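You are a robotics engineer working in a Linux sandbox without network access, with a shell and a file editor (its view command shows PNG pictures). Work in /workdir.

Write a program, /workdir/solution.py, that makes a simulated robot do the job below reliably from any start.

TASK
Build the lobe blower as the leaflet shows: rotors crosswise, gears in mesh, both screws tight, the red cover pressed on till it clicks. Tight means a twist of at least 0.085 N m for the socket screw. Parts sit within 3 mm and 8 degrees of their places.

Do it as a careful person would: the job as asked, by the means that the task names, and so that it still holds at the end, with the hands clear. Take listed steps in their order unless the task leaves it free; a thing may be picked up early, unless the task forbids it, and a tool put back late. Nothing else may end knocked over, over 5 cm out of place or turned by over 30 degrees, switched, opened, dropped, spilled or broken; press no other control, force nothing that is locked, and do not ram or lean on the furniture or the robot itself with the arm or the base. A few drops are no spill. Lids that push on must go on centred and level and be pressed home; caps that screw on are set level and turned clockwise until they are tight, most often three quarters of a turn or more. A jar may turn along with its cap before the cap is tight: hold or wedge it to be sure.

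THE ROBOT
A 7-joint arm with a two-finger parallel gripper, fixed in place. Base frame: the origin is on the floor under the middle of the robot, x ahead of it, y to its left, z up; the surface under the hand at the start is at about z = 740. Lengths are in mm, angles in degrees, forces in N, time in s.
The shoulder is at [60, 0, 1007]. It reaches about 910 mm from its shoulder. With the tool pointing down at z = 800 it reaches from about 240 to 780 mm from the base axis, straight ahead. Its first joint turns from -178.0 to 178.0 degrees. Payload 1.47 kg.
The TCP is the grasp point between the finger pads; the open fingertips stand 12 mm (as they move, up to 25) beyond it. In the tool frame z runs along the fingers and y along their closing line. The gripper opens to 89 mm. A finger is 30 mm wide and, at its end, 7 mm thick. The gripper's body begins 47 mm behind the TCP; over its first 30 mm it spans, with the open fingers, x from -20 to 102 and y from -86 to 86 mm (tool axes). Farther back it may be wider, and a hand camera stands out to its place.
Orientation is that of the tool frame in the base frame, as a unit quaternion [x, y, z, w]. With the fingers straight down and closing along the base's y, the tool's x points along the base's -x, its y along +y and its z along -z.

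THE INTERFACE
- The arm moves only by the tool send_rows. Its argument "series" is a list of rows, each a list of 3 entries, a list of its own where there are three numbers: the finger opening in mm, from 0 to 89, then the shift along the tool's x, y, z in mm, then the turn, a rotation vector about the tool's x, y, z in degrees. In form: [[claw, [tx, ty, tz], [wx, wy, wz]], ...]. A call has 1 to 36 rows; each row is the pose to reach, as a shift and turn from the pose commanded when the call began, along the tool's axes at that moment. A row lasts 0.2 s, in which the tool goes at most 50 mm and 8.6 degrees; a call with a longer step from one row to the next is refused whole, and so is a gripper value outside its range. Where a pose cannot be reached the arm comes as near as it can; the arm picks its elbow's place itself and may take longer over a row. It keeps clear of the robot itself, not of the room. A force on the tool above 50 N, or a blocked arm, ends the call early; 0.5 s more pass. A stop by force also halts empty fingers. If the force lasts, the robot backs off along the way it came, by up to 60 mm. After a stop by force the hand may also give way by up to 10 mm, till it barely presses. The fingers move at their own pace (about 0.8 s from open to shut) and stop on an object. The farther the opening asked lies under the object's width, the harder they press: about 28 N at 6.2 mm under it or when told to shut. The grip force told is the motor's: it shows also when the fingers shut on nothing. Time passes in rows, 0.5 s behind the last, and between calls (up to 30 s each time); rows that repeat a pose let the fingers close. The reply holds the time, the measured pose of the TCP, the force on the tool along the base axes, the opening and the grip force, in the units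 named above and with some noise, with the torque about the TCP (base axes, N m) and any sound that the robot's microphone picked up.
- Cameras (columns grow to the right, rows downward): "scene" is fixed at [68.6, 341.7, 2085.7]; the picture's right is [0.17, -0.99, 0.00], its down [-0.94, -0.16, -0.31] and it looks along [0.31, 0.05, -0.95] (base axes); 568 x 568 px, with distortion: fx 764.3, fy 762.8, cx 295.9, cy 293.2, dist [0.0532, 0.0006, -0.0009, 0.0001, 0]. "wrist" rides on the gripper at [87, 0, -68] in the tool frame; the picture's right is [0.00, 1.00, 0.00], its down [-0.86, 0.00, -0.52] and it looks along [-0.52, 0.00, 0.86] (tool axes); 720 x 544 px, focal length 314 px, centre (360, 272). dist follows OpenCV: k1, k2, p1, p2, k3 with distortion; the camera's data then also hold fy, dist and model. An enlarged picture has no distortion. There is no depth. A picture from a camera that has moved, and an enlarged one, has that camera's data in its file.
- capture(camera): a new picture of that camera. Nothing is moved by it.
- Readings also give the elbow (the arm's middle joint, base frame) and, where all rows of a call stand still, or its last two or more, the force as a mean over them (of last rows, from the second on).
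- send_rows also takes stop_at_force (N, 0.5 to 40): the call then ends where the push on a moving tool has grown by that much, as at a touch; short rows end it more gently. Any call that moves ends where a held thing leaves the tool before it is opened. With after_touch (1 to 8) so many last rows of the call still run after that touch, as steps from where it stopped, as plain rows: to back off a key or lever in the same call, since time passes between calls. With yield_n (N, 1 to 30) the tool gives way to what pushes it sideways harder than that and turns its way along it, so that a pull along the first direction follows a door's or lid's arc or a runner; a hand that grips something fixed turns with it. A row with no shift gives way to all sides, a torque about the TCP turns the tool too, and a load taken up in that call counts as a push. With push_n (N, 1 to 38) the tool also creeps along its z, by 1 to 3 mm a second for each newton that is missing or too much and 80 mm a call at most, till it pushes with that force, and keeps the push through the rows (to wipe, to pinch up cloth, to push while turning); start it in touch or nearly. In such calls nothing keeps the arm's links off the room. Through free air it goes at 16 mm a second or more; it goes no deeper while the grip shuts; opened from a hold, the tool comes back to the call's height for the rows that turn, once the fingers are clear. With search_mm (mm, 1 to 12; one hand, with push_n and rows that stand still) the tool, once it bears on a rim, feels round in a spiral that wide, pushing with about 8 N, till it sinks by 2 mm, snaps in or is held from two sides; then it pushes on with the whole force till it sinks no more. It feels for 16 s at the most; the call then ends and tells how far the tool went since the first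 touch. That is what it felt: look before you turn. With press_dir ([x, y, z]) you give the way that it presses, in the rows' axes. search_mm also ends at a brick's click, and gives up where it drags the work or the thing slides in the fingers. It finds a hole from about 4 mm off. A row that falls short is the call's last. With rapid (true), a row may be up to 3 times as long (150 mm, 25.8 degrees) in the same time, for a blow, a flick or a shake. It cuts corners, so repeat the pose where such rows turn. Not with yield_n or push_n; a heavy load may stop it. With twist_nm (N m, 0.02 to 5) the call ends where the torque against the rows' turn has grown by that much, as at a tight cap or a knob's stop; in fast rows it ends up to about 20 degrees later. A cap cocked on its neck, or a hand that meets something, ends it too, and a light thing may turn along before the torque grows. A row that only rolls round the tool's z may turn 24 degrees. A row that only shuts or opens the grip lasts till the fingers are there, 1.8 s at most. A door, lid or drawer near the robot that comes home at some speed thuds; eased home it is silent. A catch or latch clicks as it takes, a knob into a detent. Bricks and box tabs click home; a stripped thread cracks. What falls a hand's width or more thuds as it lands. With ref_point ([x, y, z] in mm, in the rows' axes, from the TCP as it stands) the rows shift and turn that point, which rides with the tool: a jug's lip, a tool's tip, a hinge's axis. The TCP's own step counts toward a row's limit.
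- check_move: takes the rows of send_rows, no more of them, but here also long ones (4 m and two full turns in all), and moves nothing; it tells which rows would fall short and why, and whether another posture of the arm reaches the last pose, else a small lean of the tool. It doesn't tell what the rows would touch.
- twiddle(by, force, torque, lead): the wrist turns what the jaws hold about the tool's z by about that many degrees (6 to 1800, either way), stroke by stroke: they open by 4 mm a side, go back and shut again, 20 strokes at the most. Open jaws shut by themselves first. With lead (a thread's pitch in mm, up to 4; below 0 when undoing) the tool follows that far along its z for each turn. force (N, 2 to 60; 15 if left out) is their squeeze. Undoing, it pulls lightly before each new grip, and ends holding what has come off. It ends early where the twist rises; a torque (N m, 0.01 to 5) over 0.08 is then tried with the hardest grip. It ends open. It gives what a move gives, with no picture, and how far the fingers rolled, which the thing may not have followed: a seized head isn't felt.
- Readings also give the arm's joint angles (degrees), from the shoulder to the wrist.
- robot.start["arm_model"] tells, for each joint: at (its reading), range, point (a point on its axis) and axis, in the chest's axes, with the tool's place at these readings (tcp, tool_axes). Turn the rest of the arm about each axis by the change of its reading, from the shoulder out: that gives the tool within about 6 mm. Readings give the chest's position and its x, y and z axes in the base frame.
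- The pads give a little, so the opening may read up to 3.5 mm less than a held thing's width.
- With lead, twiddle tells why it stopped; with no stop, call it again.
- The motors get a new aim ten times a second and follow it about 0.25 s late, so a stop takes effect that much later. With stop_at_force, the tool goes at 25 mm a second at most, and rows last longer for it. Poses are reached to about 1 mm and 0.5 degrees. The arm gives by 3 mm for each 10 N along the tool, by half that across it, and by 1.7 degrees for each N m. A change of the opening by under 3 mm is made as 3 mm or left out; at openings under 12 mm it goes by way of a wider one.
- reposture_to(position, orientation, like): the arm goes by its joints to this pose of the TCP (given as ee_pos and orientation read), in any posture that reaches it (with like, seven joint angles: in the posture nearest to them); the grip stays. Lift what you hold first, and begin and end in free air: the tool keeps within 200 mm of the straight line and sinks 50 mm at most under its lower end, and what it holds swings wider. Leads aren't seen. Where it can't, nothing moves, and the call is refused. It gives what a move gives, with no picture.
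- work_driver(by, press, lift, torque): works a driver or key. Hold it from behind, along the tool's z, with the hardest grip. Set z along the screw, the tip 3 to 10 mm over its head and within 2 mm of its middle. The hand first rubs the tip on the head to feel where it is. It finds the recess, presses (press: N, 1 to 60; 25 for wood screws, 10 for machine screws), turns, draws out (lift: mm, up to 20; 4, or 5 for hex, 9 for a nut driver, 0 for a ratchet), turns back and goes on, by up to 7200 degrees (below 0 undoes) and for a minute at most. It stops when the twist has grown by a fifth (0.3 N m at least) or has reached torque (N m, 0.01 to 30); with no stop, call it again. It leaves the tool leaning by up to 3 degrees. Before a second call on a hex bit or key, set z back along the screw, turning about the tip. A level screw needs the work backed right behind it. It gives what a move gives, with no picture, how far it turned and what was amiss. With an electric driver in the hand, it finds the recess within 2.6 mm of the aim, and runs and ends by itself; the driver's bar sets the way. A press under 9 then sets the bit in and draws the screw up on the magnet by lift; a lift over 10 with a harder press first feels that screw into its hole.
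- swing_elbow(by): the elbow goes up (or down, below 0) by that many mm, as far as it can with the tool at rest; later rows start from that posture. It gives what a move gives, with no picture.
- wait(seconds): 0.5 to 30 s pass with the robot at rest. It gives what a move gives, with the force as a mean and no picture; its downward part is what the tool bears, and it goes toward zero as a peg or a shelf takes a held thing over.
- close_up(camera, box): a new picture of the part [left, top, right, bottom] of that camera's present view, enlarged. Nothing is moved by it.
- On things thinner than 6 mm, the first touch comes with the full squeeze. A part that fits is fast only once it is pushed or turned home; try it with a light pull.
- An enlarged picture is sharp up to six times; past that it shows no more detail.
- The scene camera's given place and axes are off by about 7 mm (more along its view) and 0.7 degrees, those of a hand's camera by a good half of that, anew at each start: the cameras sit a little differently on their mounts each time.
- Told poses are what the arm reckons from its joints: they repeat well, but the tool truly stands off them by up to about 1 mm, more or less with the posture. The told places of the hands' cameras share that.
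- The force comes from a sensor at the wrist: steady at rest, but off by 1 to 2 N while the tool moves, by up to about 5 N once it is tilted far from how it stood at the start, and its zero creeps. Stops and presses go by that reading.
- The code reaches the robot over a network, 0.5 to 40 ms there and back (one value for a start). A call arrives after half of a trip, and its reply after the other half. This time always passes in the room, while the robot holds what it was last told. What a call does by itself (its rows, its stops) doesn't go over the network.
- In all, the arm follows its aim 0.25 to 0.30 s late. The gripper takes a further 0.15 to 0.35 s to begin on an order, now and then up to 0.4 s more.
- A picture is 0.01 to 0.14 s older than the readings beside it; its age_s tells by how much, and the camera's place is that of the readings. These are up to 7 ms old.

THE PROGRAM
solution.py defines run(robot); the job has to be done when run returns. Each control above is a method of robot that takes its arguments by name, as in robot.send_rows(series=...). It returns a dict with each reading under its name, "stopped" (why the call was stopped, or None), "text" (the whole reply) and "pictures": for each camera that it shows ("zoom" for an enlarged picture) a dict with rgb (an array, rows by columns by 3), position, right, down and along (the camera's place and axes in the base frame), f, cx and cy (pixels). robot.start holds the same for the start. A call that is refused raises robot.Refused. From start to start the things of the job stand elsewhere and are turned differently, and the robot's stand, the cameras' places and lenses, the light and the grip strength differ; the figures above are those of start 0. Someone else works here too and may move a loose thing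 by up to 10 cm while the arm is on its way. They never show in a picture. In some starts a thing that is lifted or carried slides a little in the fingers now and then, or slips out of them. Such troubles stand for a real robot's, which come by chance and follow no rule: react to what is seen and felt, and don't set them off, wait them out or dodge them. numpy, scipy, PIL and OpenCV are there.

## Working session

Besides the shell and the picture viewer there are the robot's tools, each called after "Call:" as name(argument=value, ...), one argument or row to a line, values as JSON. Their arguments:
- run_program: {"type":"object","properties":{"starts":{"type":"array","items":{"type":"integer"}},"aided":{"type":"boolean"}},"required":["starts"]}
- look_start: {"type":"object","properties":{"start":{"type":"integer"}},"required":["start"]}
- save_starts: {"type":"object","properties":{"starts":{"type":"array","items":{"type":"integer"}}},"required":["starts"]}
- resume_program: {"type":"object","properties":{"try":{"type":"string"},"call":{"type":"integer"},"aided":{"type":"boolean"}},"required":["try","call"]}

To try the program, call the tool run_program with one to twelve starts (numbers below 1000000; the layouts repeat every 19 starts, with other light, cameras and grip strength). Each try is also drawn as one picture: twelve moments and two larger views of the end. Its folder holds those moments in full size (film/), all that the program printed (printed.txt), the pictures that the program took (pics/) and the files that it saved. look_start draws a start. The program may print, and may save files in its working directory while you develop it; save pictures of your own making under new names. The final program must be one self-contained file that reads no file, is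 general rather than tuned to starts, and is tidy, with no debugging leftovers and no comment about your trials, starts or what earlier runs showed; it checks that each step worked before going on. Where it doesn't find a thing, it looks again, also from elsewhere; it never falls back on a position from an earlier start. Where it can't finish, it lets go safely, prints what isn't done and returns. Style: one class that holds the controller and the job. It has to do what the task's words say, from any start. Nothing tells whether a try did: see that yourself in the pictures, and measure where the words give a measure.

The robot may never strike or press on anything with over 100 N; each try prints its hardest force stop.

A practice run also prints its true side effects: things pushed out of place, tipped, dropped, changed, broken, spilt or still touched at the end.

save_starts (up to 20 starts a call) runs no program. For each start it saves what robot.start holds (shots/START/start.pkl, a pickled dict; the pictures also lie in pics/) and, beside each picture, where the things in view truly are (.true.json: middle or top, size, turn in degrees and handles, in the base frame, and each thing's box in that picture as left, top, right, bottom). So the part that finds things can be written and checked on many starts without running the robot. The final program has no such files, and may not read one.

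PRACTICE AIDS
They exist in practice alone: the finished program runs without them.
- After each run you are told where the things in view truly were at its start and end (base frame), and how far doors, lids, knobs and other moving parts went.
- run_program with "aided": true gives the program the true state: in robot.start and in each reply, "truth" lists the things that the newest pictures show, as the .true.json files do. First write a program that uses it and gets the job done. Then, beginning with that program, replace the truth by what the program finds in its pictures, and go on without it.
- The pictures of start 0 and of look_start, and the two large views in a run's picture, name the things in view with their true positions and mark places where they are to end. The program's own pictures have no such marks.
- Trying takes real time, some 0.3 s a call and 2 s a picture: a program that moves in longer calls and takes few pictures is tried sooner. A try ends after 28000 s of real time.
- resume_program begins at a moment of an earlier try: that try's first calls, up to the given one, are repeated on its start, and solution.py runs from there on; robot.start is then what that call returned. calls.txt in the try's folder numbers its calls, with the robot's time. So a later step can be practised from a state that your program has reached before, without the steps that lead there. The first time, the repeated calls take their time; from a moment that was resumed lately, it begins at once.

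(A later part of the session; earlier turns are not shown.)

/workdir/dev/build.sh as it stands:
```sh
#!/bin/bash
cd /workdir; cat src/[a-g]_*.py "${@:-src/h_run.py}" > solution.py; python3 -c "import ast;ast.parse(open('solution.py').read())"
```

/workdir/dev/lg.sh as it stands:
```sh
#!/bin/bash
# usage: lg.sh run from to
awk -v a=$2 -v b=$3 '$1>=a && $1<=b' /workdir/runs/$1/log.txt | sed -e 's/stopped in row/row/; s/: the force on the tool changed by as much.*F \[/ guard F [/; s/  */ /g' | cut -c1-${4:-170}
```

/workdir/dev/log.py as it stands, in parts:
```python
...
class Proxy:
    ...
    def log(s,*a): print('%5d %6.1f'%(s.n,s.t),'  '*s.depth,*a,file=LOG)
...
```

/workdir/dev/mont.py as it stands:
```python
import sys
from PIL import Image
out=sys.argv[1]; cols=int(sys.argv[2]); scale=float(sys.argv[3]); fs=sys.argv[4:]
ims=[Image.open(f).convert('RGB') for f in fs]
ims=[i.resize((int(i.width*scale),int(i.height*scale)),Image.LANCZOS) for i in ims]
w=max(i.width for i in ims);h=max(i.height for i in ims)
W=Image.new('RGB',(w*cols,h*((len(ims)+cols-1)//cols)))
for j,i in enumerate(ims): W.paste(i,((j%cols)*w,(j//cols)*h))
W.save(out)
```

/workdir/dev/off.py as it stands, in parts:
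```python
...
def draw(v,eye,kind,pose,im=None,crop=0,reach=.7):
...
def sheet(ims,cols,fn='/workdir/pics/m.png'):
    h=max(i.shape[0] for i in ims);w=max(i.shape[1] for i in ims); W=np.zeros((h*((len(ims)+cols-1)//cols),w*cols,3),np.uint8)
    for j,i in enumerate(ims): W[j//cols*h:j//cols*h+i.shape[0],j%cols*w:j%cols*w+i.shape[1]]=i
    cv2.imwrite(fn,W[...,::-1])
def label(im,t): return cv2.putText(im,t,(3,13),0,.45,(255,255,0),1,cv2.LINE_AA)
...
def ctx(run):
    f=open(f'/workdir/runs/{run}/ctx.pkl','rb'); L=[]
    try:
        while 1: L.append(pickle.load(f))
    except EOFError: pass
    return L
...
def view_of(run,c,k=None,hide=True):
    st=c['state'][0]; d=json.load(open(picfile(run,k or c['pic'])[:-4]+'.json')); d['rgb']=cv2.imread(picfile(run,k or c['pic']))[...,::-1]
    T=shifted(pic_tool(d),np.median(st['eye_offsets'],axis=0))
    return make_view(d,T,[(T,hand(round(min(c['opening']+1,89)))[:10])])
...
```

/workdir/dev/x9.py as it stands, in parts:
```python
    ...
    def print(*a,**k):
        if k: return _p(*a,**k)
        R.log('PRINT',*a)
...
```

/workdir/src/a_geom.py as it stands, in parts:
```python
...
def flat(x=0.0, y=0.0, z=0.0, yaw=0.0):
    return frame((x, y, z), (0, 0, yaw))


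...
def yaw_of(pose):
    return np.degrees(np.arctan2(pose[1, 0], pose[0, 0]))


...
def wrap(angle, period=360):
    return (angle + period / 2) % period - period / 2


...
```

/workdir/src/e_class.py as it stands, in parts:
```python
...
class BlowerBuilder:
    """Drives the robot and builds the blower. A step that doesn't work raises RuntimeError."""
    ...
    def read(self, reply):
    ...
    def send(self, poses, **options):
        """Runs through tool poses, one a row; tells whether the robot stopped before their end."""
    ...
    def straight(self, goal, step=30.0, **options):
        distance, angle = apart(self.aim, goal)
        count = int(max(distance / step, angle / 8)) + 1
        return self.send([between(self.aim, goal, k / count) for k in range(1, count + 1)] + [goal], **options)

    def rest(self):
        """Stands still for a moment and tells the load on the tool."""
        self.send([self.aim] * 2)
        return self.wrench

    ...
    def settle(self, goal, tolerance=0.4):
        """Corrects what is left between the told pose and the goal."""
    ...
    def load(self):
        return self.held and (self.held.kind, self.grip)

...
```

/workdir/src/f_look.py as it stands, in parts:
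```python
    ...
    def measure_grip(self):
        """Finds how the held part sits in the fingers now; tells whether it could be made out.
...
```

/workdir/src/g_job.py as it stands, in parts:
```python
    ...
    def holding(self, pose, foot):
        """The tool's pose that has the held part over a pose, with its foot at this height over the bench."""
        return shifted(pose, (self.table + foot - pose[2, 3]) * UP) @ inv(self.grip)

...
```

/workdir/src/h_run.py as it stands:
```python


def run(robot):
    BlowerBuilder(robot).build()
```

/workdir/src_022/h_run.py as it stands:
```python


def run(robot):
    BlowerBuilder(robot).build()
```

```bash
cd /workdir; dev/lg.sh 025_start31 880 925 170; grep -n -E '^91[3-7]' runs/025_start31/calls.txt | cut -c1-200
```

```text
 881 1253.8 press z 81.6 short 0.1 F [0. 0.4 0.3]/6 op 21.7 
 887 1260.8 press z 76.2 short 0.5 F [-0.9 0.1 12.9]/12 op 21.7 
 892 1266.9 > press_home bearing
 913 1291.7 press z 86.6 short -0.9 F [-0.2 0.9 28.3]/44 op 13.1 
 916 1295.9 STOP send_rows row 3: the force on the tool passed its limit at 50 N (the readings are from after the stop); the c F [1.4, -1.7, 0.2]
 916 1295.9 press z 86.9 short 2.4 F [ 0. -0.3 0.6]/34 op 7.6 
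 920 1300.6 > install bearing
 920 1300.6 choose_grasp bearing (22, 0, 75, 0) op 38 fits True tilt 0 pinch [ 0. 0. -6.] r 575 
 923 1305.2 spot bearing True pic 81 [0.9] [171.61 564.09 739.94 0. 0. ] TRUE d=[-0.6 -1.1 -0.4] dyaw=0.0 tilt=0/0.0 z=[ 0. 15.] 
913:913 1291.7 s send_rows
914:914 1292.9 s send_rows
915:915 1294.1 s send_rows
916:916 1295.9 s send_rows
917:917 1296.9 s send_rows
```

```bash
cd /workdir; cat dev/off.py dev/g2.py dev/pv.py; dev/lg.sh 025_start32 624 674 150 | grep press | cut -c1-70
```

```text
"""offline helpers"""
import sys,glob,json,time,pickle,os
for _f in ('a_geom','b_models','c_vision','d_search'):
    if os.path.exists(f'/workdir/src/{_f}.py'): exec(compile(open(f'/workdir/src/{_f}.py').read(),_f,'exec'))
np.set_printoptions(precision=2,suppress=True,linewidth=200)
NAMES={'blower base plate':'base','rotor casing':'casing','head plate':'head plate','sealed bearing':'bearing','dowel pin':'dowel','lobe rotor':'rotor','timing gear':'gear','socket screw':'screw','gear cover':'cover'}
def truth_things(L):
    return [(NAMES[t['name']],flat(t['centre'][0],t['centre'][1],t['foot_top_z'][0],t['yaw'])) for t in L if t['name'] in NAMES]
def pic_tool(d,off=0):
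    C=np.eye(4); u,_,vt=np.linalg.svd(np.array([d['right'],d['down'],d['along']]).T); C[:3,:3]=u@vt; C[:3,3]=np.array(d['position'])-off
    return C@inv(EYE)
def load(f,off=0,opening=89):
    d=json.load(open(f[:-4]+'.json')); d['rgb']=cv2.imread(f)[...,::-1]; T=pic_tool(d,off)
    return make_view(d,T,[(T,hand(opening)[:10])])
def rgb_of(v): return np.clip(np.exp(v.log)-20,0,255).astype(np.uint8)
def draw(v,eye,kind,pose,im=None,crop=0,reach=.7):
    im=rgb_of(v).copy() if im is None else im; t=trace(v,eye,kind,pose,reach)
    if t:
        uv=project(v,inv(pose)@v.tool@eye,t.points); ok=(abs(misses(t,eye,pose))<.4)&(t.weights>.4)
        for p,o in zip(uv,ok): cv2.circle(im,tuple(np.round(p*16).astype(int)),24,(0,255,0) if o else (255,0,255),-1,cv2.LINE_AA,4)
    if crop:
        uv=project(v,inv(pose)@v.tool@eye,corners(MODELS[kind].solids).reshape(-1,3)); c=(uv.min(0)+uv.max(0))/2; h=min(np.ptp(uv,axis=0).max()*.55+4,400)
        k=crop/(2*h); im=cv2.warpAffine(im,np.array([[k,0,crop/2-k*c[0]],[0,k,crop/2-k*c[1]]]),(crop,crop),flags=cv2.INTER_AREA)
    return im
def sheet(ims,cols,fn='/workdir/pics/m.png'):
    h=max(i.shape[0] for i in ims);w=max(i.shape[1] for i in ims); W=np.zeros((h*((len(ims)+cols-1)//cols),w*cols,3),np.uint8)
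    for j,i in enumerate(ims): W[j//cols*h:j//cols*h+i.shape[0],j%cols*w:j%cols*w+i.shape[1]]=i
    cv2.imwrite(fn,W[...,::-1])
def label(im,t): return cv2.putText(im,t,(3,13),0,.45,(255,255,0),1,cv2.LINE_AA)
def xyz(T): return np.r_[T[:3,3],yaw_of(T),tilt_of(T)]
def layout(i):
    T={}
    for f in glob.glob(f'/workdir/shots/{i}/pics/*.true.json'):
        d=json.load(open(f)); d=d if isinstance(d,list) else d['things']
        for t in d: T[(t['name'],tuple(t['centre']))]=t
    return truth_things(T.values())
def ctx(run):
    f=open(f'/workdir/runs/{run}/ctx.pkl','rb'); L=[]
    try:
        while 1: L.append(pickle.load(f))
    except EOFError: pass
    return L
def picfile(run,k):
    L=[f for f in sorted(glob.glob(f'/workdir/runs/{run}/pics/*.png'),key=lambda f:int(f.split('/')[-1].split('_')[0])) if not f.split('/')[-1].startswith('000')]
    return L[k-1]
def view_of(run,c,k=None,hide=True):
    st=c['state'][0]; d=json.load(open(picfile(run,k or c['pic'])[:-4]+'.json')); d['rgb']=cv2.imread(picfile(run,k or c['pic']))[...,::-1]
    T=shifted(pic_tool(d),np.median(st['eye_offsets'],axis=0))
    return make_view(d,T,[(T,hand(round(min(c['opening']+1,89)))[:10])])
def drops(kind=None):
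    out=[]
    for run in sorted(os.path.basename(f) for f in glob.glob('/workdir/runs/023_*')):
        f=open(f'/workdir/runs/{run}/drops.pkl','rb'); pickle.load(f)
        try:
            while 1:
                d=pickle.load(f); d['run']=run
                if kind is None or d['kind'] in kind: out.append(d)
        except EOFError: pass
    return out
import os; os.environ['OMP_NUM_THREADS']='1'
exec(open('dev/off.py').read())
exec(compile(''.join(open(f).read() for f in sorted(glob.glob('src/[e-g]_*.py'))),'cls','exec'))
_fit=fit; AG=[]
def fit(*a,**k):
    r=_fit(*a,**k); AG.append(round(float(r[1]),2)); return r
for run in sys.argv[1:]:
    n=0;bad=0
    for c in ctx(run):
        if c['name']!='measure_grip' or c['call']>1000: continue
        b=BlowerBuilder.__new__(BlowerBuilder); b.__dict__.update(c['state'][0]); b.reply={'opening':c['opening']}
        v=view_of(run,c); v.hidden=b.blockers(v.tool,b.held); b.close_up=lambda *a:v; k=b.held.kind; g0=b.grip; AG.clear()
        b.measure_grip(); g1=b.grip; L=[x for x in c['truth'] if NAMES.get(x['name'])==k]
        def err(g):
            p=v.tool@g; m=moved(p,(0,0,MODELS[k].height/2)); return (min((np.array(x['centre'])-m for x in L),key=norm)-[0,0,740-b.table]).round(1) if L else 0*m
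        e0,e2=err(g0),err(g1); n+=1; lean=np.degrees(np.arcsin(-v.tool[2,0]))
        if abs(e0[2])>2 or abs(e2[2])>1.7 or norm(e2[:2])>1.6 or abs((v.tool@(g1-g0))[2,3])>1: print(run[4:],k,c['pic'],'lean %.0f'%lean,AG,'before',e0,'new',e2,'d',(v.tool@(g1-g0))[:3,3].round(1),turn_of(g1@inv(g0)).round(1))
        b.grip=inv(v.tool)@shifted(v.tool@g1,3.3*UP); AG.clear(); b.measure_grip(); d=(v.tool@(b.grip-g1))[:3,3]
        if norm(d[:2])>.8 or abs(d[2])>1.5: bad+=1; print('   SIM',k,c['pic'],'lean %.0f'%lean,AG,d.round(1))
    print(run,n,bad)
import sys,glob,subprocess
# pv.py cols scale run:pic,pic ...
fs=[]
for a in sys.argv[3:]:
    r,ks=a.split(':'); L=[f for f in sorted(glob.glob(f'/workdir/runs/{r}/pics/*.png'),key=lambda f:int(f.split('/')[-1].split('_')[0])) if not f.split('/')[-1].startswith('000')]
    fs+=[L[int(k)-1] for k in ks.split(',')]
subprocess.run(['python3','/workdir/dev/mont.py','/workdir/pics/m.png',sys.argv[1],sys.argv[2]]+fs)
 624 860.0 press z 81.0 short 0.5 F [0.5 0.2 6.1]/6 op 58.0 
 627 863.2 press z 81.3 short 4.8 F [-0.4 0.3 7.5]/6 op 58.0 
 633 870.3 press z 80.1 short 3.6 F [-0.8 0.2 7.5]/6 op 58.0 
 638 877.1 press z 81.0 short 4.5 F [0.1 0.3 8.2]/6 op 58.0 
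 644 884.5 press z 81.2 short 4.7 F [-0.4 -0.2 7.4]/6 op 58.0 
 649 890.5 press z 81.1 short 4.6 F [2.2 0.3 6.4]/6 op 58.0 
 655 898.0 press z 81.2 short 4.7 F [-0.4 0.2 8.4]/6 op 58.0 
 662 905.5 press z 74.9 short -1.6 F [0.2 0.5 0. ]/6 op 58.0 
 668 912.6 press z 60.9 short 0.6 F [-2. -1.2 13.1]/9 op 58.0 
```

```bash
cd /workdir; cat > dev/gv.py <<'E'
import sys; A=sys.argv[1:]
exec(open('dev/off.py').read())
ims=[]
for a in A:
    run,ks=a.split(':'); C=ctx(run)
    for k in map(int,ks.split(',')):
        c=next(c for c in C if c['pic']==k and c['name']!='find'); st=c['state'][0]; v=view_of(run,c)
        if c['name']=='measure_grip': kind,pose=st['held'].kind,v.tool@c['grip']
        else: kind,pose=c['state'][1][0].kind,c['state'][1][0].pose
        ims.append(label(draw(v,st['eye'],kind,pose,crop=480),'%s %d'%(run,k)))
sheet(ims,min(len(ims),4)); print('ok')
E
python3 dev/gv.py 025_start32:71,73,75,77
```

```text
ok
```

View /workdir/pics/m.png

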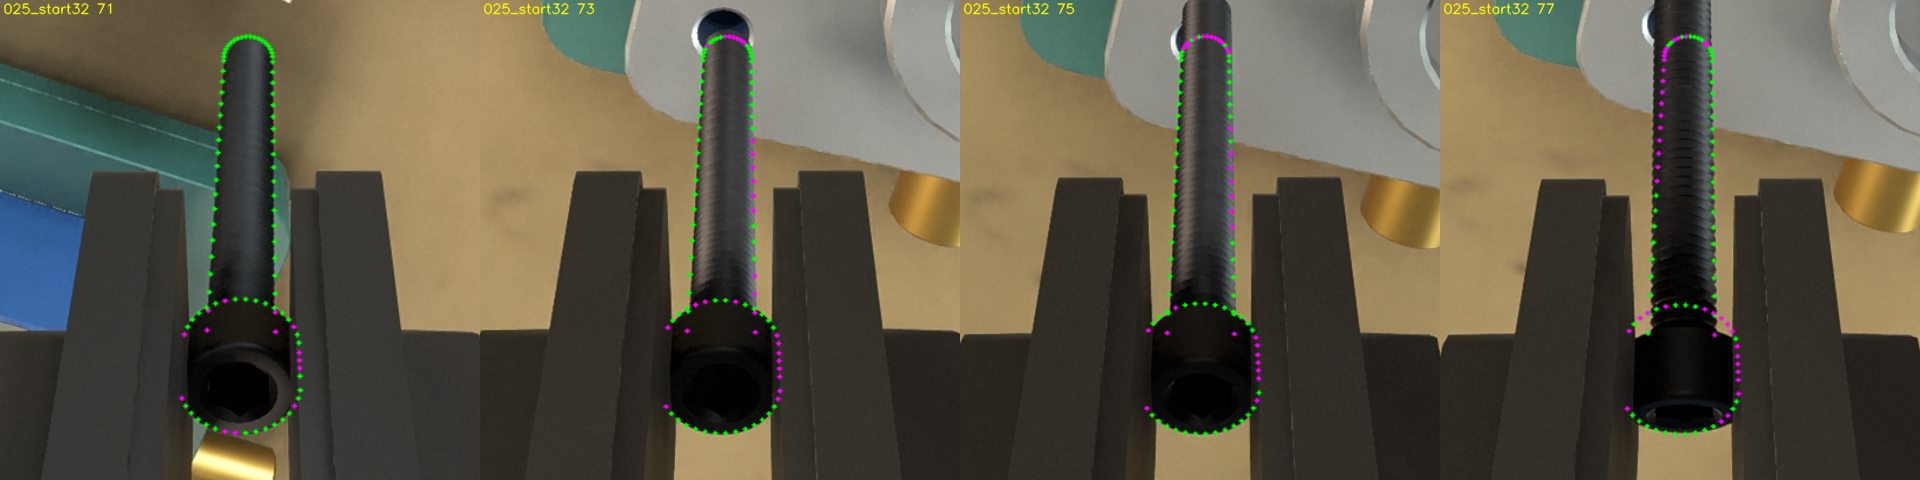

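```bash
cd /workdir; dev/lg.sh 025_start34 325 880 150 | awk '/press z/{printf "%s%s/%s ", (last?"":"   P:"), $5, $0~/F/?substr($0,index($0,"F [")+2,index($0,"]/")-index($0,"F [")-1):""; last=1; next}{if(last)print ""; last=0; print}' | sed 's/  */ /g' | cut -c1-420
```

```text
 330 445.0 measure_grip True pic 36 [0.98, 0.99] [ 0.1 -0.3 0.1] [-0.2 -0.4 -0.1] op 58.1 TRUE d=[-0.3 -0.5 -0.3] dyaw=-0.2 tilt=0/0.1 z=[105. 143.] 
 333 450.6 spot base True pic 37 [0.87] [ 455.6 -101.33 740.74 66.68 0.05] TRUE d=[ 0.4 -0.7 -1.2] dyaw=0.3 tilt=0/0.0 z=[ 0. 25.] 
 337 454.5 measure_grip True pic 38 [0.91, 0.92] [0. 0.2 0.1] [-0.4 0. -0.2] op 58.1 TRUE d=[ 0.1 -0.8 0.1] dyaw=-0.0 tilt=0/0.3 z=[ 91. 128.] 
 P:80.7/[-0.5 1.1 8.7] 79.4/[ 1.5 -0.8 6.9] 79.1/[1.4 0.4 6.9] 79.6/[1.3 1.9 6.8] 78.8/[-0.3 -0.9 7.1] 78.9/[0.3 0.3 6.2] 78.7/[0.5 0.6 7.4] 78.8/[-1. 0.7 6.2] 78.4/[ 0. -0.5 6.7] 
 383 504.5 STOP send_rows row 4 guard F [2.2, 1.5, -2.5]
 P:76.1/[1.2 1.5 9.4] 
 387 508.7 RAISE install RuntimeError("the casing doesn't go home")
 387 508.7 PRINT Trying again, as the casing doesn't go home.
 387 508.7 > back_off 
 389 511.4 > install casing
 392 513.9 spot base True pic 39 [0.89] [ 455.26 -101.3 740.64 66.66 0.05] TRUE d=[ 0.7 -0.7 -1.1] dyaw=0.3 tilt=0/0.1 z=[ 0. 25.] 
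 395 517.0 measure_grip True pic 40 [0.89, 0.46] [-1.4 -0.2 -0.1] [ 0.7 -4.9 0.3] op 58.1 TRUE d=[-0.3 -0.3 -0.2] dyaw=0.4 tilt=5/4.7 z=[ 85. 133.] 
 P:81.1/[-0.5 0.6 7.7] 81.1/[0. 0.2 8.3] 81.0/[-0.3 0.9 8.5] 81.0/[-0.1 0. 6.1] 81.0/[ 0.3 -0.2 6.9] 80.8/[-0.9 0.8 8.7] 81.0/[ 0.5 -0.5 6.7] 80.6/[-1.3 0.5 9.7] 80.3/[0.1 0.9 6.8] 80.6/[ 0.8 -0.2 6.3] 80.7/[-1. -0.1 8.6] 76.4/[ 0.1 -0.7 -0.3] 
 461 590.2 STOP send_rows row 12 guard F [1.5, 0.4, -4.2]
 P:24.0/[0.9 2.6 1.2] 
 475 605.9 > draw_near 
 479 610.4 standing casing -0.7 pic 41 [0.94, 0.93] TRUE d=[-0.3 -0.7 -1.1] dyaw=0.3 tilt=0/0.1 z=[25. 62.] 
 479 610.4 > install rotor
 479 610.4 choose_grasp rotor (10, 0, 225, 0) op 26 fits True tilt 0 pinch [ 0. 0. -6.] r 551 
 482 614.0 spot rotor True pic 42 [0.74] [ 596.39 -120.61 740.06 142.04 0.02] TRUE d=[ 0.6 -0.4 -0.6] dyaw=-0.0 tilt=0/0.0 z=[ 0. 91.] 
 490 624.9 measure_grip True pic 43 [0.7, 0.8] [0.2 0.1 0. ] [-0.1 0.2 -0.6] op 9.5 TRUE d=[ 0.7 -0.2 0.3] dyaw=-0.4 tilt=0/0.5 z=[106. 197.] 
 492 627.9 spot base True pic 44 [0.96] [ 455.24 -101.63 740.42 66.65 0.05] TRUE d=[ 0.8 -0.4 -0.9] dyaw=0.4 tilt=0/0.1 z=[ 0. 25.] 
 496 632.9 measure_grip True pic 45 [0.62, 0.61, 0.63] [-0.4 -0.1 0. ] [-0.1 -0.8 0.4] op 9.5 TRUE d=[-0.2 -0.8 -0.3] dyaw=0.5 tilt=0/0.7 z=[ 60. 151.
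 P:44.6/[-0.1 0. 0.1] 20.1/[-0.1 0.4 0.1] 12.7/[-1.4 0.9 7.2] 
 525 665.1 standing rotor -0.8 pic 46 [0.93, 0.89] TRUE d=[ 0.1 -0.7 -0.9] dyaw=-0.6 tilt=0/0.1 z=[ 13. 104.] 
 525 665.1 > install rotor
 525 665.1 choose_grasp rotor (10, 0, 345, 0) op 26 fits True tilt 0 pinch [ 0. 0. -6.] r 374 
 528 669.4 spot rotor True pic 47 [0.8] [344.58 242.63 740.07 27.35 0.01] TRUE d=[ 0.4 0.4 -0.6] dyaw=-0.3 tilt=0/0.0 z=[ 0. 91.] 
 536 680.3 measure_grip True pic 48 [0.78, 0.78] [-0.2 0.2 0. ] [-0.5 0.1 -0.2] op 9.5 TRUE d=[ 0.8 -0.7 -0.2] dyaw=-0.4 tilt=0/0.5 z=[105. 197.] 
 539 683.9 spot base True pic 49 [0.98] [ 455.2 -101.58 740.37 66.62 0.06] TRUE d=[ 0.8 -0.4 -0.9] dyaw=0.4 tilt=0/0.1 z=[ 0. 25.] 
 543 689.2 measure_grip True pic 50 [0.62, 0.61, 0.62] [-1.4 0.1 -0. ] [-0.1 -1.1 0.1] op 9.5 TRUE d=[ 0.8 -0.6 -0.5] dyaw=0.1 tilt=1/1.2 z=[ 61. 152.
 P:48.4/[-1. 1.3 6.2] 48.5/[-0.5 0.8 4.3] 48.3/[-0.5 -0.2 4.7] 48.1/[-1.1 0.7 4.6] 47.8/[-1.1 0.1 5.6] 48.1/[-0.7 0.2 4.6] 47.4/[-0.6 0.7 5.6] 
 582 730.7 STOP send_rows row 2 guard F [0.3, -0.2, -2.0]
 P:47.2/[-0.7 0.7 4.4] 47.3/[-1.3 2.5 5.2] 46.8/[0.1 0.9 4.8] 47.2/[-1.9 0.7 6.1] 46.9/[-0.7 0.6 4.4] 47.0/[-0.1 1.7 5.5] 46.9/[1.1 1.9 4.8] 46.7/[-0.9 0.1 5.3] 48.8/[0.4 1.4 4.7] 49.2/[ 0. -0.2 5.5] 48.6/[-0.5 0.8 4.4] 
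 626 777.4 RAISE lower RuntimeError("the rotor doesn't go in")
 626 777.4 PRINT Trying again, as the rotor doesn't go in.
 626 777.4 > back_off 
 628 780.3 > install rotor
 631 782.3 spot base True pic 51 [0.98] [ 455.26 -101.56 740.4 66.63 0.06] TRUE d=[ 0.7 -0.5 -0.9] dyaw=0.4 tilt=0/0.1 z=[ 0. 25.] 
 635 787.6 measure_grip True pic 52 [0.67, 0.58] [ 1. -0.2 0. ] [0.2 1. 0.2] op 9.5 TRUE d=[ 1.4 -1.1 0.3] dyaw=-0.9 tilt=5/1.3 z=[ 58. 154.] 
 P:47.2/[-0.4 0.3 5.1] 
 649 802.4 STOP send_rows row 2 guard F [0.3, -0.2, -1.9]
 P:47.2/[-0.1 0.7 4.8] 47.3/[-1.1 0.9 5. ] 47.2/[0.1 1.7 4.5] 49.1/[0. 0.5 4.1] 47.2/[-1.2 0.5 4.5] 47.4/[-1.3 0.2 4.6] 48.7/[ 0.7 -0.7 5.9] 47.0/[0. 1.4 4.2] 49.0/[-0.1 -0.5 5.7] 48.8/[-0.7 0.2 6. ] 48.1/[ 0. -1.2 5.6] 
 695 851.5 RAISE lower RuntimeError("the rotor doesn't go in")
 695 851.5 PRINT Trying again, as the rotor doesn't go in.
 695 851.5 > back_off 
 697 854.4 > install rotor
 700 856.5 spot base True pic 53 [0.99] [ 455.21 -101.62 740.55 66.62 0.06] TRUE d=[ 0.8 -0.4 -1. ] dyaw=0.4 tilt=0/0.1 z=[ 0. 25.] 
 704 861.8 measure_grip True pic 54 [0.67, 0.63] [ 1.3 0.1 -0. ] [-0.1 1.5 -0.8] op 9.5 TRUE d=[ 1.2 -0.8 0.5] dyaw=-0.5 tilt=5/1.8 z=[ 60. 155.] 
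 P:47.8/[-0.9 -0.2 4.2] 47.8/[-1.2 -0.7 4.9] 47.8/[-1.1 0.2 4.7] 47.4/[-1.9 0.3 7. ] 
 727 886.3 STOP send_rows row 2 guard F [-0.2, -0.1, -1.8]
 P:47.5/[-0.3 1.6 4.1] 48.8/[-0.2 0.3 4.7] 48.4/[-0.5 0.5 6.4] 49.0/[0.7 0.4 5.8] 48.6/[ 0.5 -1.1 4.1] 48.5/[-0.7 0.1 4.5] 48.5/[-0.5 0.3 4.7] 47.5/[-2.5 0.5 6.7] 48.4/[0.8 0.1 5.9] 48.7/[ 0.1 -0.6 5.9] 47.5/[-0.5 0.4 5.3] 
 772 934.1 RAISE lower RuntimeError("the rotor doesn't go in")
 772 934.1 PRINT Trying again, as the rotor doesn't go in.
 772 934.1 > back_off 
 774 937.0 > review 
 774 937.0 > put_away 
 774 937.0 > park 
 775 937.0 measure_grip True pic 55 [0.79, 0.6] [ 3.2 -0.3 -0.2] [ 0.3 3.5 -0.2] op 9.5 TRUE d=[ 0.9 -0.9 0.7] dyaw=-0.8 tilt=4/3.6 z=[113. 207.] 
 778 944.6 measure_grip True pic 56 [0.88, 0.84] [ 0.8 -0.1 -0.1] [0.1 0.7 0.2] op 9.5 TRUE d=[1. 0.4 0.4] dyaw=-0.8 tilt=1/1.0 z=[ 11. 103.] 
 P:-1.1/[-1. -0.6 7.1] 
 790 958.6 > find key
 793 964.9 spot key True pic 57 [0.73] [ 532.13 -472.19 745.42 -0.23 1.64] 
 793 964.9 > find screw
 796 967.2 spot screw True pic 58 [0.88] [ 530.21 -404.76 745.37 90.06 0.32] TRUE d=[-0.3 -0.4 -0.9] dyaw=0.0 tilt=0/0.3 z=[ 5. 66.] 
 796 967.2 > find screw
 799 969.1 spot screw True pic 59 [0.86] [ 530.5 -364.86 745.37 90.06 0.35] TRUE d=[-0.5 -0.3 -0.9] dyaw=0.0 tilt=0/0.4 z=[ 5. 66.] 
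 799 969.1 > find cover
 802 971.7 spot cover True pic 60 [0.96] [ 412.94 -465.18 740.54 3.41 0.01] TRUE d=[ 0.1 0.2 -0.5] dyaw=-0.4 tilt=0/0.0 z=[ 0. 38.] 
 802 971.7 > find head plate
 805 974.7 spot head plate True pic 61 [0.99] [ 427.72 -269.87 740.05 20.66 0. ] TRUE d=[ 0.3 -0.1 -0. ] dyaw=0.3 tilt=0/0.0 z=[ 0. 18.] 
 805 974.7 > find rotor
 808 979.0 spot rotor True pic 62 [0.75] [365.89 149.72 740.07 41.31 0.01] TRUE d=[ 0.1 0.3 -0.6] dyaw=-0.3 tilt=0/0.0 z=[ 0. 91.] 
 808 979.0 > find gear
 811 983.0 spot gear True pic 63 [0.96] [ 302.41 -241.22 740.45 68.53 0. ] TRUE d=[-0.4 -0.8 -1. ] dyaw=-0.5 tilt=0/0.0 z=[ 0. 17.] 
 811 983.0 > find gear
 814 987.1 spot gear True pic 64 [0.93] [ 332.37 -472.88 740.46 -64.6 0. ] TRUE d=[-0.4 -0.1 -1. ] dyaw=-0.4 tilt=0/0.0 z=[ 0. 17.] 
 814 987.1 > find bearing
 817 995.1 spot bearing True pic 65 [0.96] [559.56 369.19 740.4 0. 0. ] TRUE d=[ 0.4 -0.2 -0.9] dyaw=0.0 tilt=0/0.0 z=[ 0. 15.] 
 817 995.1 > find bearing
 820 997.6 spot bearing True pic 66 [0.92] [469.47 284.43 740.38 0. 0. ] TRUE d=[ 0.5 0.6 -0.9] dyaw=0.0 tilt=0/0.0 z=[ 0. 15.] 
 820 997.6 > install rotor
 820 997.6 choose_grasp rotor (10, 0, 330, 0) op 26 fits True tilt 0 pinch [ 0. 0. -6.] r 341 
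 823 1000.4 spot rotor True pic 67 [0.82] [365.5 149.78 739.76 41.29 0.03] TRUE d=[ 0.5 0.2 -0.3] dyaw=-0.3 tilt=0/0.0 z=[ 0. 91.] 
 831 1011.2 measure_grip True pic 68 [0.83, 0.82] [ 0. -0.3 0. ] [-0.2 -0.4 -0. ] op 9.9 TRUE d=[ 0.8 -0.1 0.4] dyaw=-0.2 tilt=0/0.4 z=[105. 196.] 
 833 1014.0 spot base True pic 69 [0.98] [ 455.31 -101.7 740.48 66.64 0.06] TRUE d=[ 0.7 -0.3 -1. ] dyaw=0.4 tilt=0/0.1 z=[ 0. 25.] 
 836 1018.5 measure_grip True pic 70 [0.69, 0.62] [-1.3 0.2 -0. ] [-0.1 -1.1 -0.2] op 9.9 TRUE d=[ 0.4 -1.3 0.4] dyaw=-1.0 tilt=0/1.3 z=[ 59. 150.] 
 P:48.5/[-1.1 -0.5 5.3] 48.6/[-1.3 0.2 4.8] 48.5/[-0.9 -0.4 5.2] 48.6/[-1.3 0.4 4.4] 45.7/[-0.4 0.1 -0.3] 20.5/[ 0.4 0.2 -0.5] 12.3/[ 2.2 -0.4 8.5] 
 880 1066.9 standing rotor -0.3 pic 71 [0.88, 0.87] TRUE d=[ 0.3 -0. -1. ] dyaw=-0.6 tilt=0/0.1 z=[ 13. 104.] 
 880 1066.9 > install head plate
 880 1066.9 choose_grasp head plate (58, 0, 0, 0) op 74 fits True tilt 0 pinch [ 0. 0. -6.] r 456 
```

```bash
cd /workdir; cat > dev/tab.py <<'E'
import sys,re,glob
for run in sys.argv[1:]:
  for d in sorted(glob.glob('/workdir/runs/%s*'%run)):
    out=[];cur=None;ph=0
    for l in open(d+'/log.txt'):
        m=re.search(r'> (install|tighten|put_back) ?(.*)',l)
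        if m: cur=[(m[2].strip() or m[1][:3])[:3] if m[1]=='install' else m[1][:3].upper()]; out.append(cur); ph=0
        if '> press_home' in l or '> park' in l and cur and cur[0]!='PUT': ph=1
        if 'choose_grasp' in l: ph=0
        m=re.search(r'press z (\S+) short (\S+)',l)
        if m and cur and not ph: cur.append(float(m[1]))
    print(d.split('/')[-1][4:],' '.join('%s%d'%(c[0],len(c)-1) for c in out))
E
python3 dev/tab.py 025; for s in 31 32 33 34; do grep calibrate runs/025_start$s/log.txt | tail -1 | sed 's/  */ /g' | cut -c1-170; done; ls runs | tr '\n' ' ' | cut -c1-1500
```

```text
start31 bea2 bea2 dow2 dow2 cas2 rot3 rot3 hea4 scr2 scr2 TIG1 TIG1 PUT2 bea3 bea3 gea3 gea3 cov3
start32 bea2 bea2 dow2 dow2 cas2 rot3 rot18 hea0 hea0 hea10 scr17 scr15 scr2 scr0 scr0 scr0 scr0
start33 bea2 bea2 dow2 dow2 cas2 rot3 rot3 hea4 scr2 scr2 TIG1 TIG1 PUT2 bea3 bea3 gea3 gea3 cov3
start34 bea2 bea2 dow2 dow2 cas10 cas13 rot3 rot18 rot12 rot15 rot7 hea4 scr2 scr2 TIG1 TIG1 PUT9 bea3 bea3 gea3 gea3 cov7
 47 70.5 calibrate [1.56 1.72 2.62] [0.58 0.1 0.43] base [460.81 329.16 739.97 41.25 0. ]TRUE d=[ 0.2 -0.2 -0.5] dyaw=-0.3 tilt=0/0.0 z=[ 0. 25.] 
 48 72.6 calibrate [-4.18 1.52 7.54] [-0.02 -0.01 0.24] base [652.86 334.1 739.95 -36.34 0. ]TRUE d=[ 0.1 -0.1 -0.5] dyaw=0.3 tilt=0/0.0 z=[ 0. 25.] 
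 44 69.0 calibrate [-5.18 -2.23 1.72] [-0.27 0.03 0.22] base [ 514.51 217.23 739.65 -137.05 0. ]TRUE d=[-0.5 -0.2 -0.1] dyaw=0.0 tilt=0/0.0 z=[ 0. 25.] 
 50 77.6 calibrate [-2.69 -0.38 0.84] [-0.4 -0.37 -0.14] base [ 455.46 -101.45 740.42 66.62 0. ]TRUE d=[ 0.5 -0.5 -0.9] dyaw=0.4 tilt=0/0.0 z=[ 0. 25.] 
002_start5 003_start5 004_start5 005_start5 006_start5 007_start0 007_start20 007_start21 007_start22 007_start23 007_start24 007_start25 007_start26 007_start27 007_start28 007_start29 007_start30 008_start5 009_start5 010_start5 011_start5 012_start5 013_start5 014_start5 015_start5 016_start5 017_start5 018_start5 019_start5 020_start5 021_start2 021_start5 021_start7 022_start0 022_start1 022_start12 022_start13 022_start14 022_start2 022_start3 022_start4 022_start7 022_start8 023_start0 023_start1 023_start12 023_start13 023_start2 023_start3 023_start4 023_start5 023_start7 023_start8 024_start0 024_start2 024_start3 024_start4 024_start5 024_start7 025_start31 025_start32 025_start33 025_start34 
```

```bash
cd /workdir; head -30 dev/x8.py | cut -c1-220; grep -m12 turn_key runs/025_start31/log.txt | sed 's/  */ /g'
```

```text
def run(robot):
    s=BlowerBuilder(Proxy(robot)); R=s.robot; rng=np.random.default_rng(int(abs(robot.start['pictures']['wrist']['rgb'].astype(int).sum()))); OUT=open('drops.pkl','wb')
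    try: s.survey()
    except Exception: traceback.print_exc(file=LOG); return
    pickle.dump(dict(kind='overview',last=R.pics,n=len(s.overview)),OUT)
    for kind in rng.permutation(['gear','cover','head plate','casing','key','rotor','screw','dowel','bearing']):
        try:
            part=min((t for t in s.others() if t.kind==kind),key=lambda t:polar(t.pose)[1]+rng.uniform(0,150))
            s.opening=89.; s.fetch(part,[flat(*from_polar(polar(part.pose)[0],520,800,0)[:3,3])])
            goal=s.above(shifted(s.tool,(s.base.pose[:3,3]-s.tool[:3,3])*(1,1,0)*rng.uniform(.1,.8)),s.load())
            lean=rng.choice([0,0,30,55,80]) if kind in('gear','cover','head plate','casing','bearing') else rng.choice([0,15])
            az,r,z=polar(goal)[:3]
            for _ in range(20):
                a=rng.uniform(0,360); g=from_polar(az,min(r,660),z,polar(goal)[3],*(lean*heading(a)[:2])); g=s.above(g,s.load()); route=s.route(s.tool,g,s.load()) if posture(g) else None
                if route: break
            if not route: route=[s.tool]*3
            k=max(len(route)-4,1); s.send(route[:k]); place=s.held.pose[:3,3].copy(); s.held=None; s.opening=min(s.width+25,89.); s.send(route[k:]+route[-1:]*4)
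            place=moved(s.tool,(0,0,0))
        except (RuntimeError,R.Refused,ValueError) as e:
            R.log('SKIP',kind,e)
            if not part.lost:
                if s.held: s.held=None; s.set_opening(89); part.lost=True
                s.back_off(); continue
            place=part.pose[:3,3].copy(); lean=-1
        try:
            part.lost=True; part.pose=flat(*place[:2],s.table); s.opening=89.; s.back_off(); views=[]; first=R.pics+1; seen=[]
            for spin in (-100, 0, 100):
                for pose in islice(s.vantages(part.pose[:3,3], 250, (spin, spin + 30, spin - 30)), 1):
                    s.travel(pose); views.append(s.picture()); seen+=R.truth
 776 1111.2 turn_key 0 z 76.3 F [ 1.1 -1.1 5.1] M -156 
 777 1112.6 turn_key -4 z 76.3 F [ 1.2 -0.9 5.6] M -167 
 778 1113.9 turn_key -4 z 76.6 F [ 1.3 -1.4 5.3] M -148 
 779 1115.3 turn_key -4 z 76.5 F [ 1.6 -1.8 5.6] M -171 
 780 1116.7 turn_key -4 z 76.6 F [ 1.1 -0.8 5.5] M -147 
 781 1118.0 turn_key -4 z 76.5 F [ 1.3 -1.4 5.7] M -148 
 782 1119.4 turn_key -4 z 76.4 F [ 1.1 -1.5 5.6] M -150 
 783 1120.8 turn_key -4 z 76.3 F [ 1. -1.5 5.5] M -158 
 784 1122.1 turn_key -4 z 76.2 F [ 0.9 -1.2 5.6] M -157 
 785 1123.5 turn_key -4 z 74.0 F [ 1.7 -2.3 3.3] M -124 
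 786 1124.9 turn_key -4 z 74.0 F [ 1.3 -2.4 2.4] M -114 
 787 1126.2 turn_key -4 z 74.0 F [ 0.8 -2.2 3.1] M 39 
```

```bash
cd /workdir; cat > dev/res.py <<'E'

def restore(robot,run,pic):
    f=open('/workdir/runs/%s/ctx.pkl'%run,'rb')
    while 1:
        c=pickle.load(f)
        if c['pic']==pic and c['name']!='find': break
    s=BlowerBuilder(Proxy(robot)); s.__dict__.update(c['state'][0]); s.overview=[]
    if c['name']=='measure_grip': s.grip=c['grip']
    s.read(robot.start); return s
E
cat > dev/y1.py <<'E'

def probe(s,pose,gate,tare,force,limit,step=.6,depth=3):
    s.straight(s.holding(pose,gate+1.5)); s.settle(s.aim,.2); rec=[]
    for z in np.arange(gate+1.5-step,gate-depth-2.5,-step):
        s.send([s.holding(pose,z)]*3); w=s.wrench-tare
        M=(w[3:]-np.cross(s.tool[:3,:3]@s.hold.pinch,w[:3]))@s.tool[:3,:3]; F=w[:3]@pose[:3,:3]
        h=s.held.pose[2,3]-s.table; rec.append((h,F,M))
        if F[2]>force or abs(M[1])>limit or h<gate-depth: break
    s.straight(s.holding(pose,gate+2.5),3); return rec
def run(robot):
    s=restore(robot,'025_start34',38); R=s.robot
    pose=s.base.pose@flat(0,0,25,180*(abs(wrap(yaw_of(s.held.pose)-yaw_of(s.base.pose)))>90))
    s.straight(s.holding(pose,85),3); s.settle(s.aim); tare=s.rest()
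    for x,y in [(0,0),(.5,0),(-.5,0),(1,0),(-1,0),(1.5,0),(-1.5,0),(0,.5),(0,-.5),(0,1),(0,-1),(0,1.5),(0,-1.5)]:
        rec=probe(s,pose@flat(x,y),82,tare,7,170)
        R.log(x,y,' | '.join('%.1f %s %s'%(h,F.round(1),M.round().astype(int)) for h,F,M in rec[-3:]))
    s.straight(s.holding(pose,91),3); s.measure_grip()
E
dev/build.sh dev/log.py dev/res.py dev/y1.py
```

```text
(no output)
```

Call:
resume_program(
  try="025_start34",
  call=337,
  aided=true,
)

```text
start 34: the program ran to its end; ended at 662 s after 192 calls; force stops 0; side effects: lb casing is still touched; picture: runs/026_start34/film.png
truly, at the start (base frame, mm): blower base plate middle [456.0, -102.0, 752.0], turned 67.0 degrees; rotor casing middle [287.0, -115.0, 758.0], turned 113.0 degrees; head plate middle [428.0, -270.0, 749.0], turned -159.0 degrees; sealed bearing middle [340.0, 43.0, 747.0], turned 179.0 degrees; sealed bearing middle [470.0, 285.0, 747.0], turned 75.0 degrees; dowel pin middle [520.0, 90.0, 781.0], turned -90.0 degrees; lobe rotor middle [345.0, 243.0, 785.0], turned -153.0 degrees; timing gear middle [332.0, -473.0, 748.0], turned 115.0 degrees; sealed bearing middle [284.0, 56.0, 747.0], turned -3.0 degrees; sealed bearing middle [560.0, 369.0, 747.0], turned 79.0 degrees; dowel pin middle [520.0, 50.0, 781.0], turned -90.0 degrees; lobe rotor middle [597.0, -121.0, 785.0], turned -38.0 degrees; timing gear middle [302.0, -242.0, 748.0], turned 68.0 degrees; socket screw middle [530.0, -365.0, 775.0], turned -90.0 degrees; socket screw middle [530.0, -405.0, 775.0], turned -90.0 degrees; gear cover middle [413.0, -465.0, 759.0], turned 3.0 degrees
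truly, at the end (base frame, mm): blower base plate middle [456.0, -102.0, 752.0], turned 67.0 degrees; rotor casing middle [456.0, -102.0, 850.0], turned -114.0 degrees; head plate middle [428.0, -270.0, 749.0], turned -159.0 degrees; sealed bearing middle [449.0, -116.0, 757.0], turned -129.0 degrees; sealed bearing middle [470.0, 285.0, 747.0], turned 75.0 degrees; dowel pin middle [490.0, -59.0, 786.0], turned -113.0 degrees; lobe rotor middle [345.0, 243.0, 785.0], turned -153.0 degrees; timing gear middle [332.0, -473.0, 748.0], turned 115.0 degrees; sealed bearing middle [462.0, -87.0, 757.0], turned -26.0 degrees; sealed bearing middle [560.0, 369.0, 747.0], turned 79.0 degrees; dowel pin middle [421.0, -144.0, 786.0], turned -158.0 degrees; lobe rotor middle [597.0, -121.0, 785.0], turned -38.0 degrees; timing gear middle [302.0, -242.0, 748.0], turned 68.0 degrees; socket screw middle [530.0, -365.0, 775.0], turned -90.0 degrees; socket screw middle [530.0, -405.0, 775.0], turned -90.0 degrees; gear cover middle [413.0, -465.0, 759.0], turned 3.0 degrees
```

```bash
cd /workdir; sed 's/  */ /g; s/\[ /[/g' runs/026_start34/log.txt | cut -d' ' -f4- | cut -c1-200
```

```text
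0 0 81.2 [0. 0. 3.6] [69 -140 12] | 81.1 [0. -0.8 6.4] [94 -156 -39] | 80.9 [-0.1 -0.6 6.8] [116 -263 22]
0.5 0 81.0 [-0.1 0.5 2.2] [66 -93 -9] | 80.7 [-0.4 0.1 3.1] [69 -123 -9] | 80.6 [-0.1 -0. 3.7] [110 -170 12]
-0.5 0 81.0 [0.4 0.4 1.5] [61 -18 1] | 80.9 [0.3 0. 3.8] [93 -156 31] | 80.8 [0.4 0.1 4. ] [131 -193 32]
1 0 80.9 [-0.4 -0.3 3.1] [28 44 0] | 80.7 [-0. -1. 6.2] [42 6 -30] | 78.3 [-0.3 -0.7 0. ] [96 15 1]
-1 0 81.7 [0.2 0.3 3.6] [11 141 -1] | 81.7 [0.3 0.4 3.5] [21 161 9] | 81.6 [-0.7 0.2 6.3] [-18 313 -12]
1.5 0 79.7 [-0.6 -0.1 0.4] [32 19 -30] | 79.7 [-0.4 -0.5 0. ] [63 6 -9] | 78.7 [-1.1 -1.8 0.4] [74 16 11]
-1.5 0 81.6 [-0.4 0.8 2.5] [-1 65 40] | 81.6 [0.1 0. 3.7] [-37 115 9] | 81.5 [0.5 0. 5.9] [-56 228 8]
0 0.5 80.8 [1.8 0.3 2.5] [60 4 31] | 80.0 [1.1 0.2 1.8] [59 -128 -9] | 78.2 [0.6 0.5 0.1] [48 2 -20]
0 -0.5 79.3 [0.3 0.9 0.2] [45 1 -30] | 79.3 [0.2 0.7 0.3] [39 -9 -20] | 78.1 [0.3 0.9 0.1] [71 11 -20]
0 1 79.7 [0.3 -0.1 -0.2] [-7 17 10] | 79.4 [2.5 -0.7 0.4] [11 -37 11] | 78.3 [0.4 -0. 0.3] [-9 11 -10]
0 -1 80.9 [0.9 2.5 2.9] [-32 -22 19] | 80.9 [0.9 2.4 3.3] [-51 -35 19] | 78.4 [0.5 1.4 -0. ] [8 -74 -30]
0 1.5 81.7 [-0.2 0.6 3. ] [15 113 19] | 81.6 [-0.3 0.3 3.7] [-3 128 9] | 81.6 [0.9 -0.3 6.4] [-30 253 -22]
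0 -1.5 79.5 [-0.6 0.7 0.4] [90 -77 1] | 79.6 [-0.5 0.7 0.5] [113 -75 1] | 78.5 [-0.3 0.5 0.5] [63 -29 -9]
measure_grip True pic 1 [0.91, 0.91] [-0.1 -0. 0.1] [0.1 -0.4 0.1] op 58.1 TRUE d=[0.7 -0.2 0.3] dyaw=-0.5 tilt=0/0.3 z=[91. 128.] 
```

```bash
cd /workdir; python3 dev/gv.py 025_start34:48,50,52,55
```

```text
ok
```

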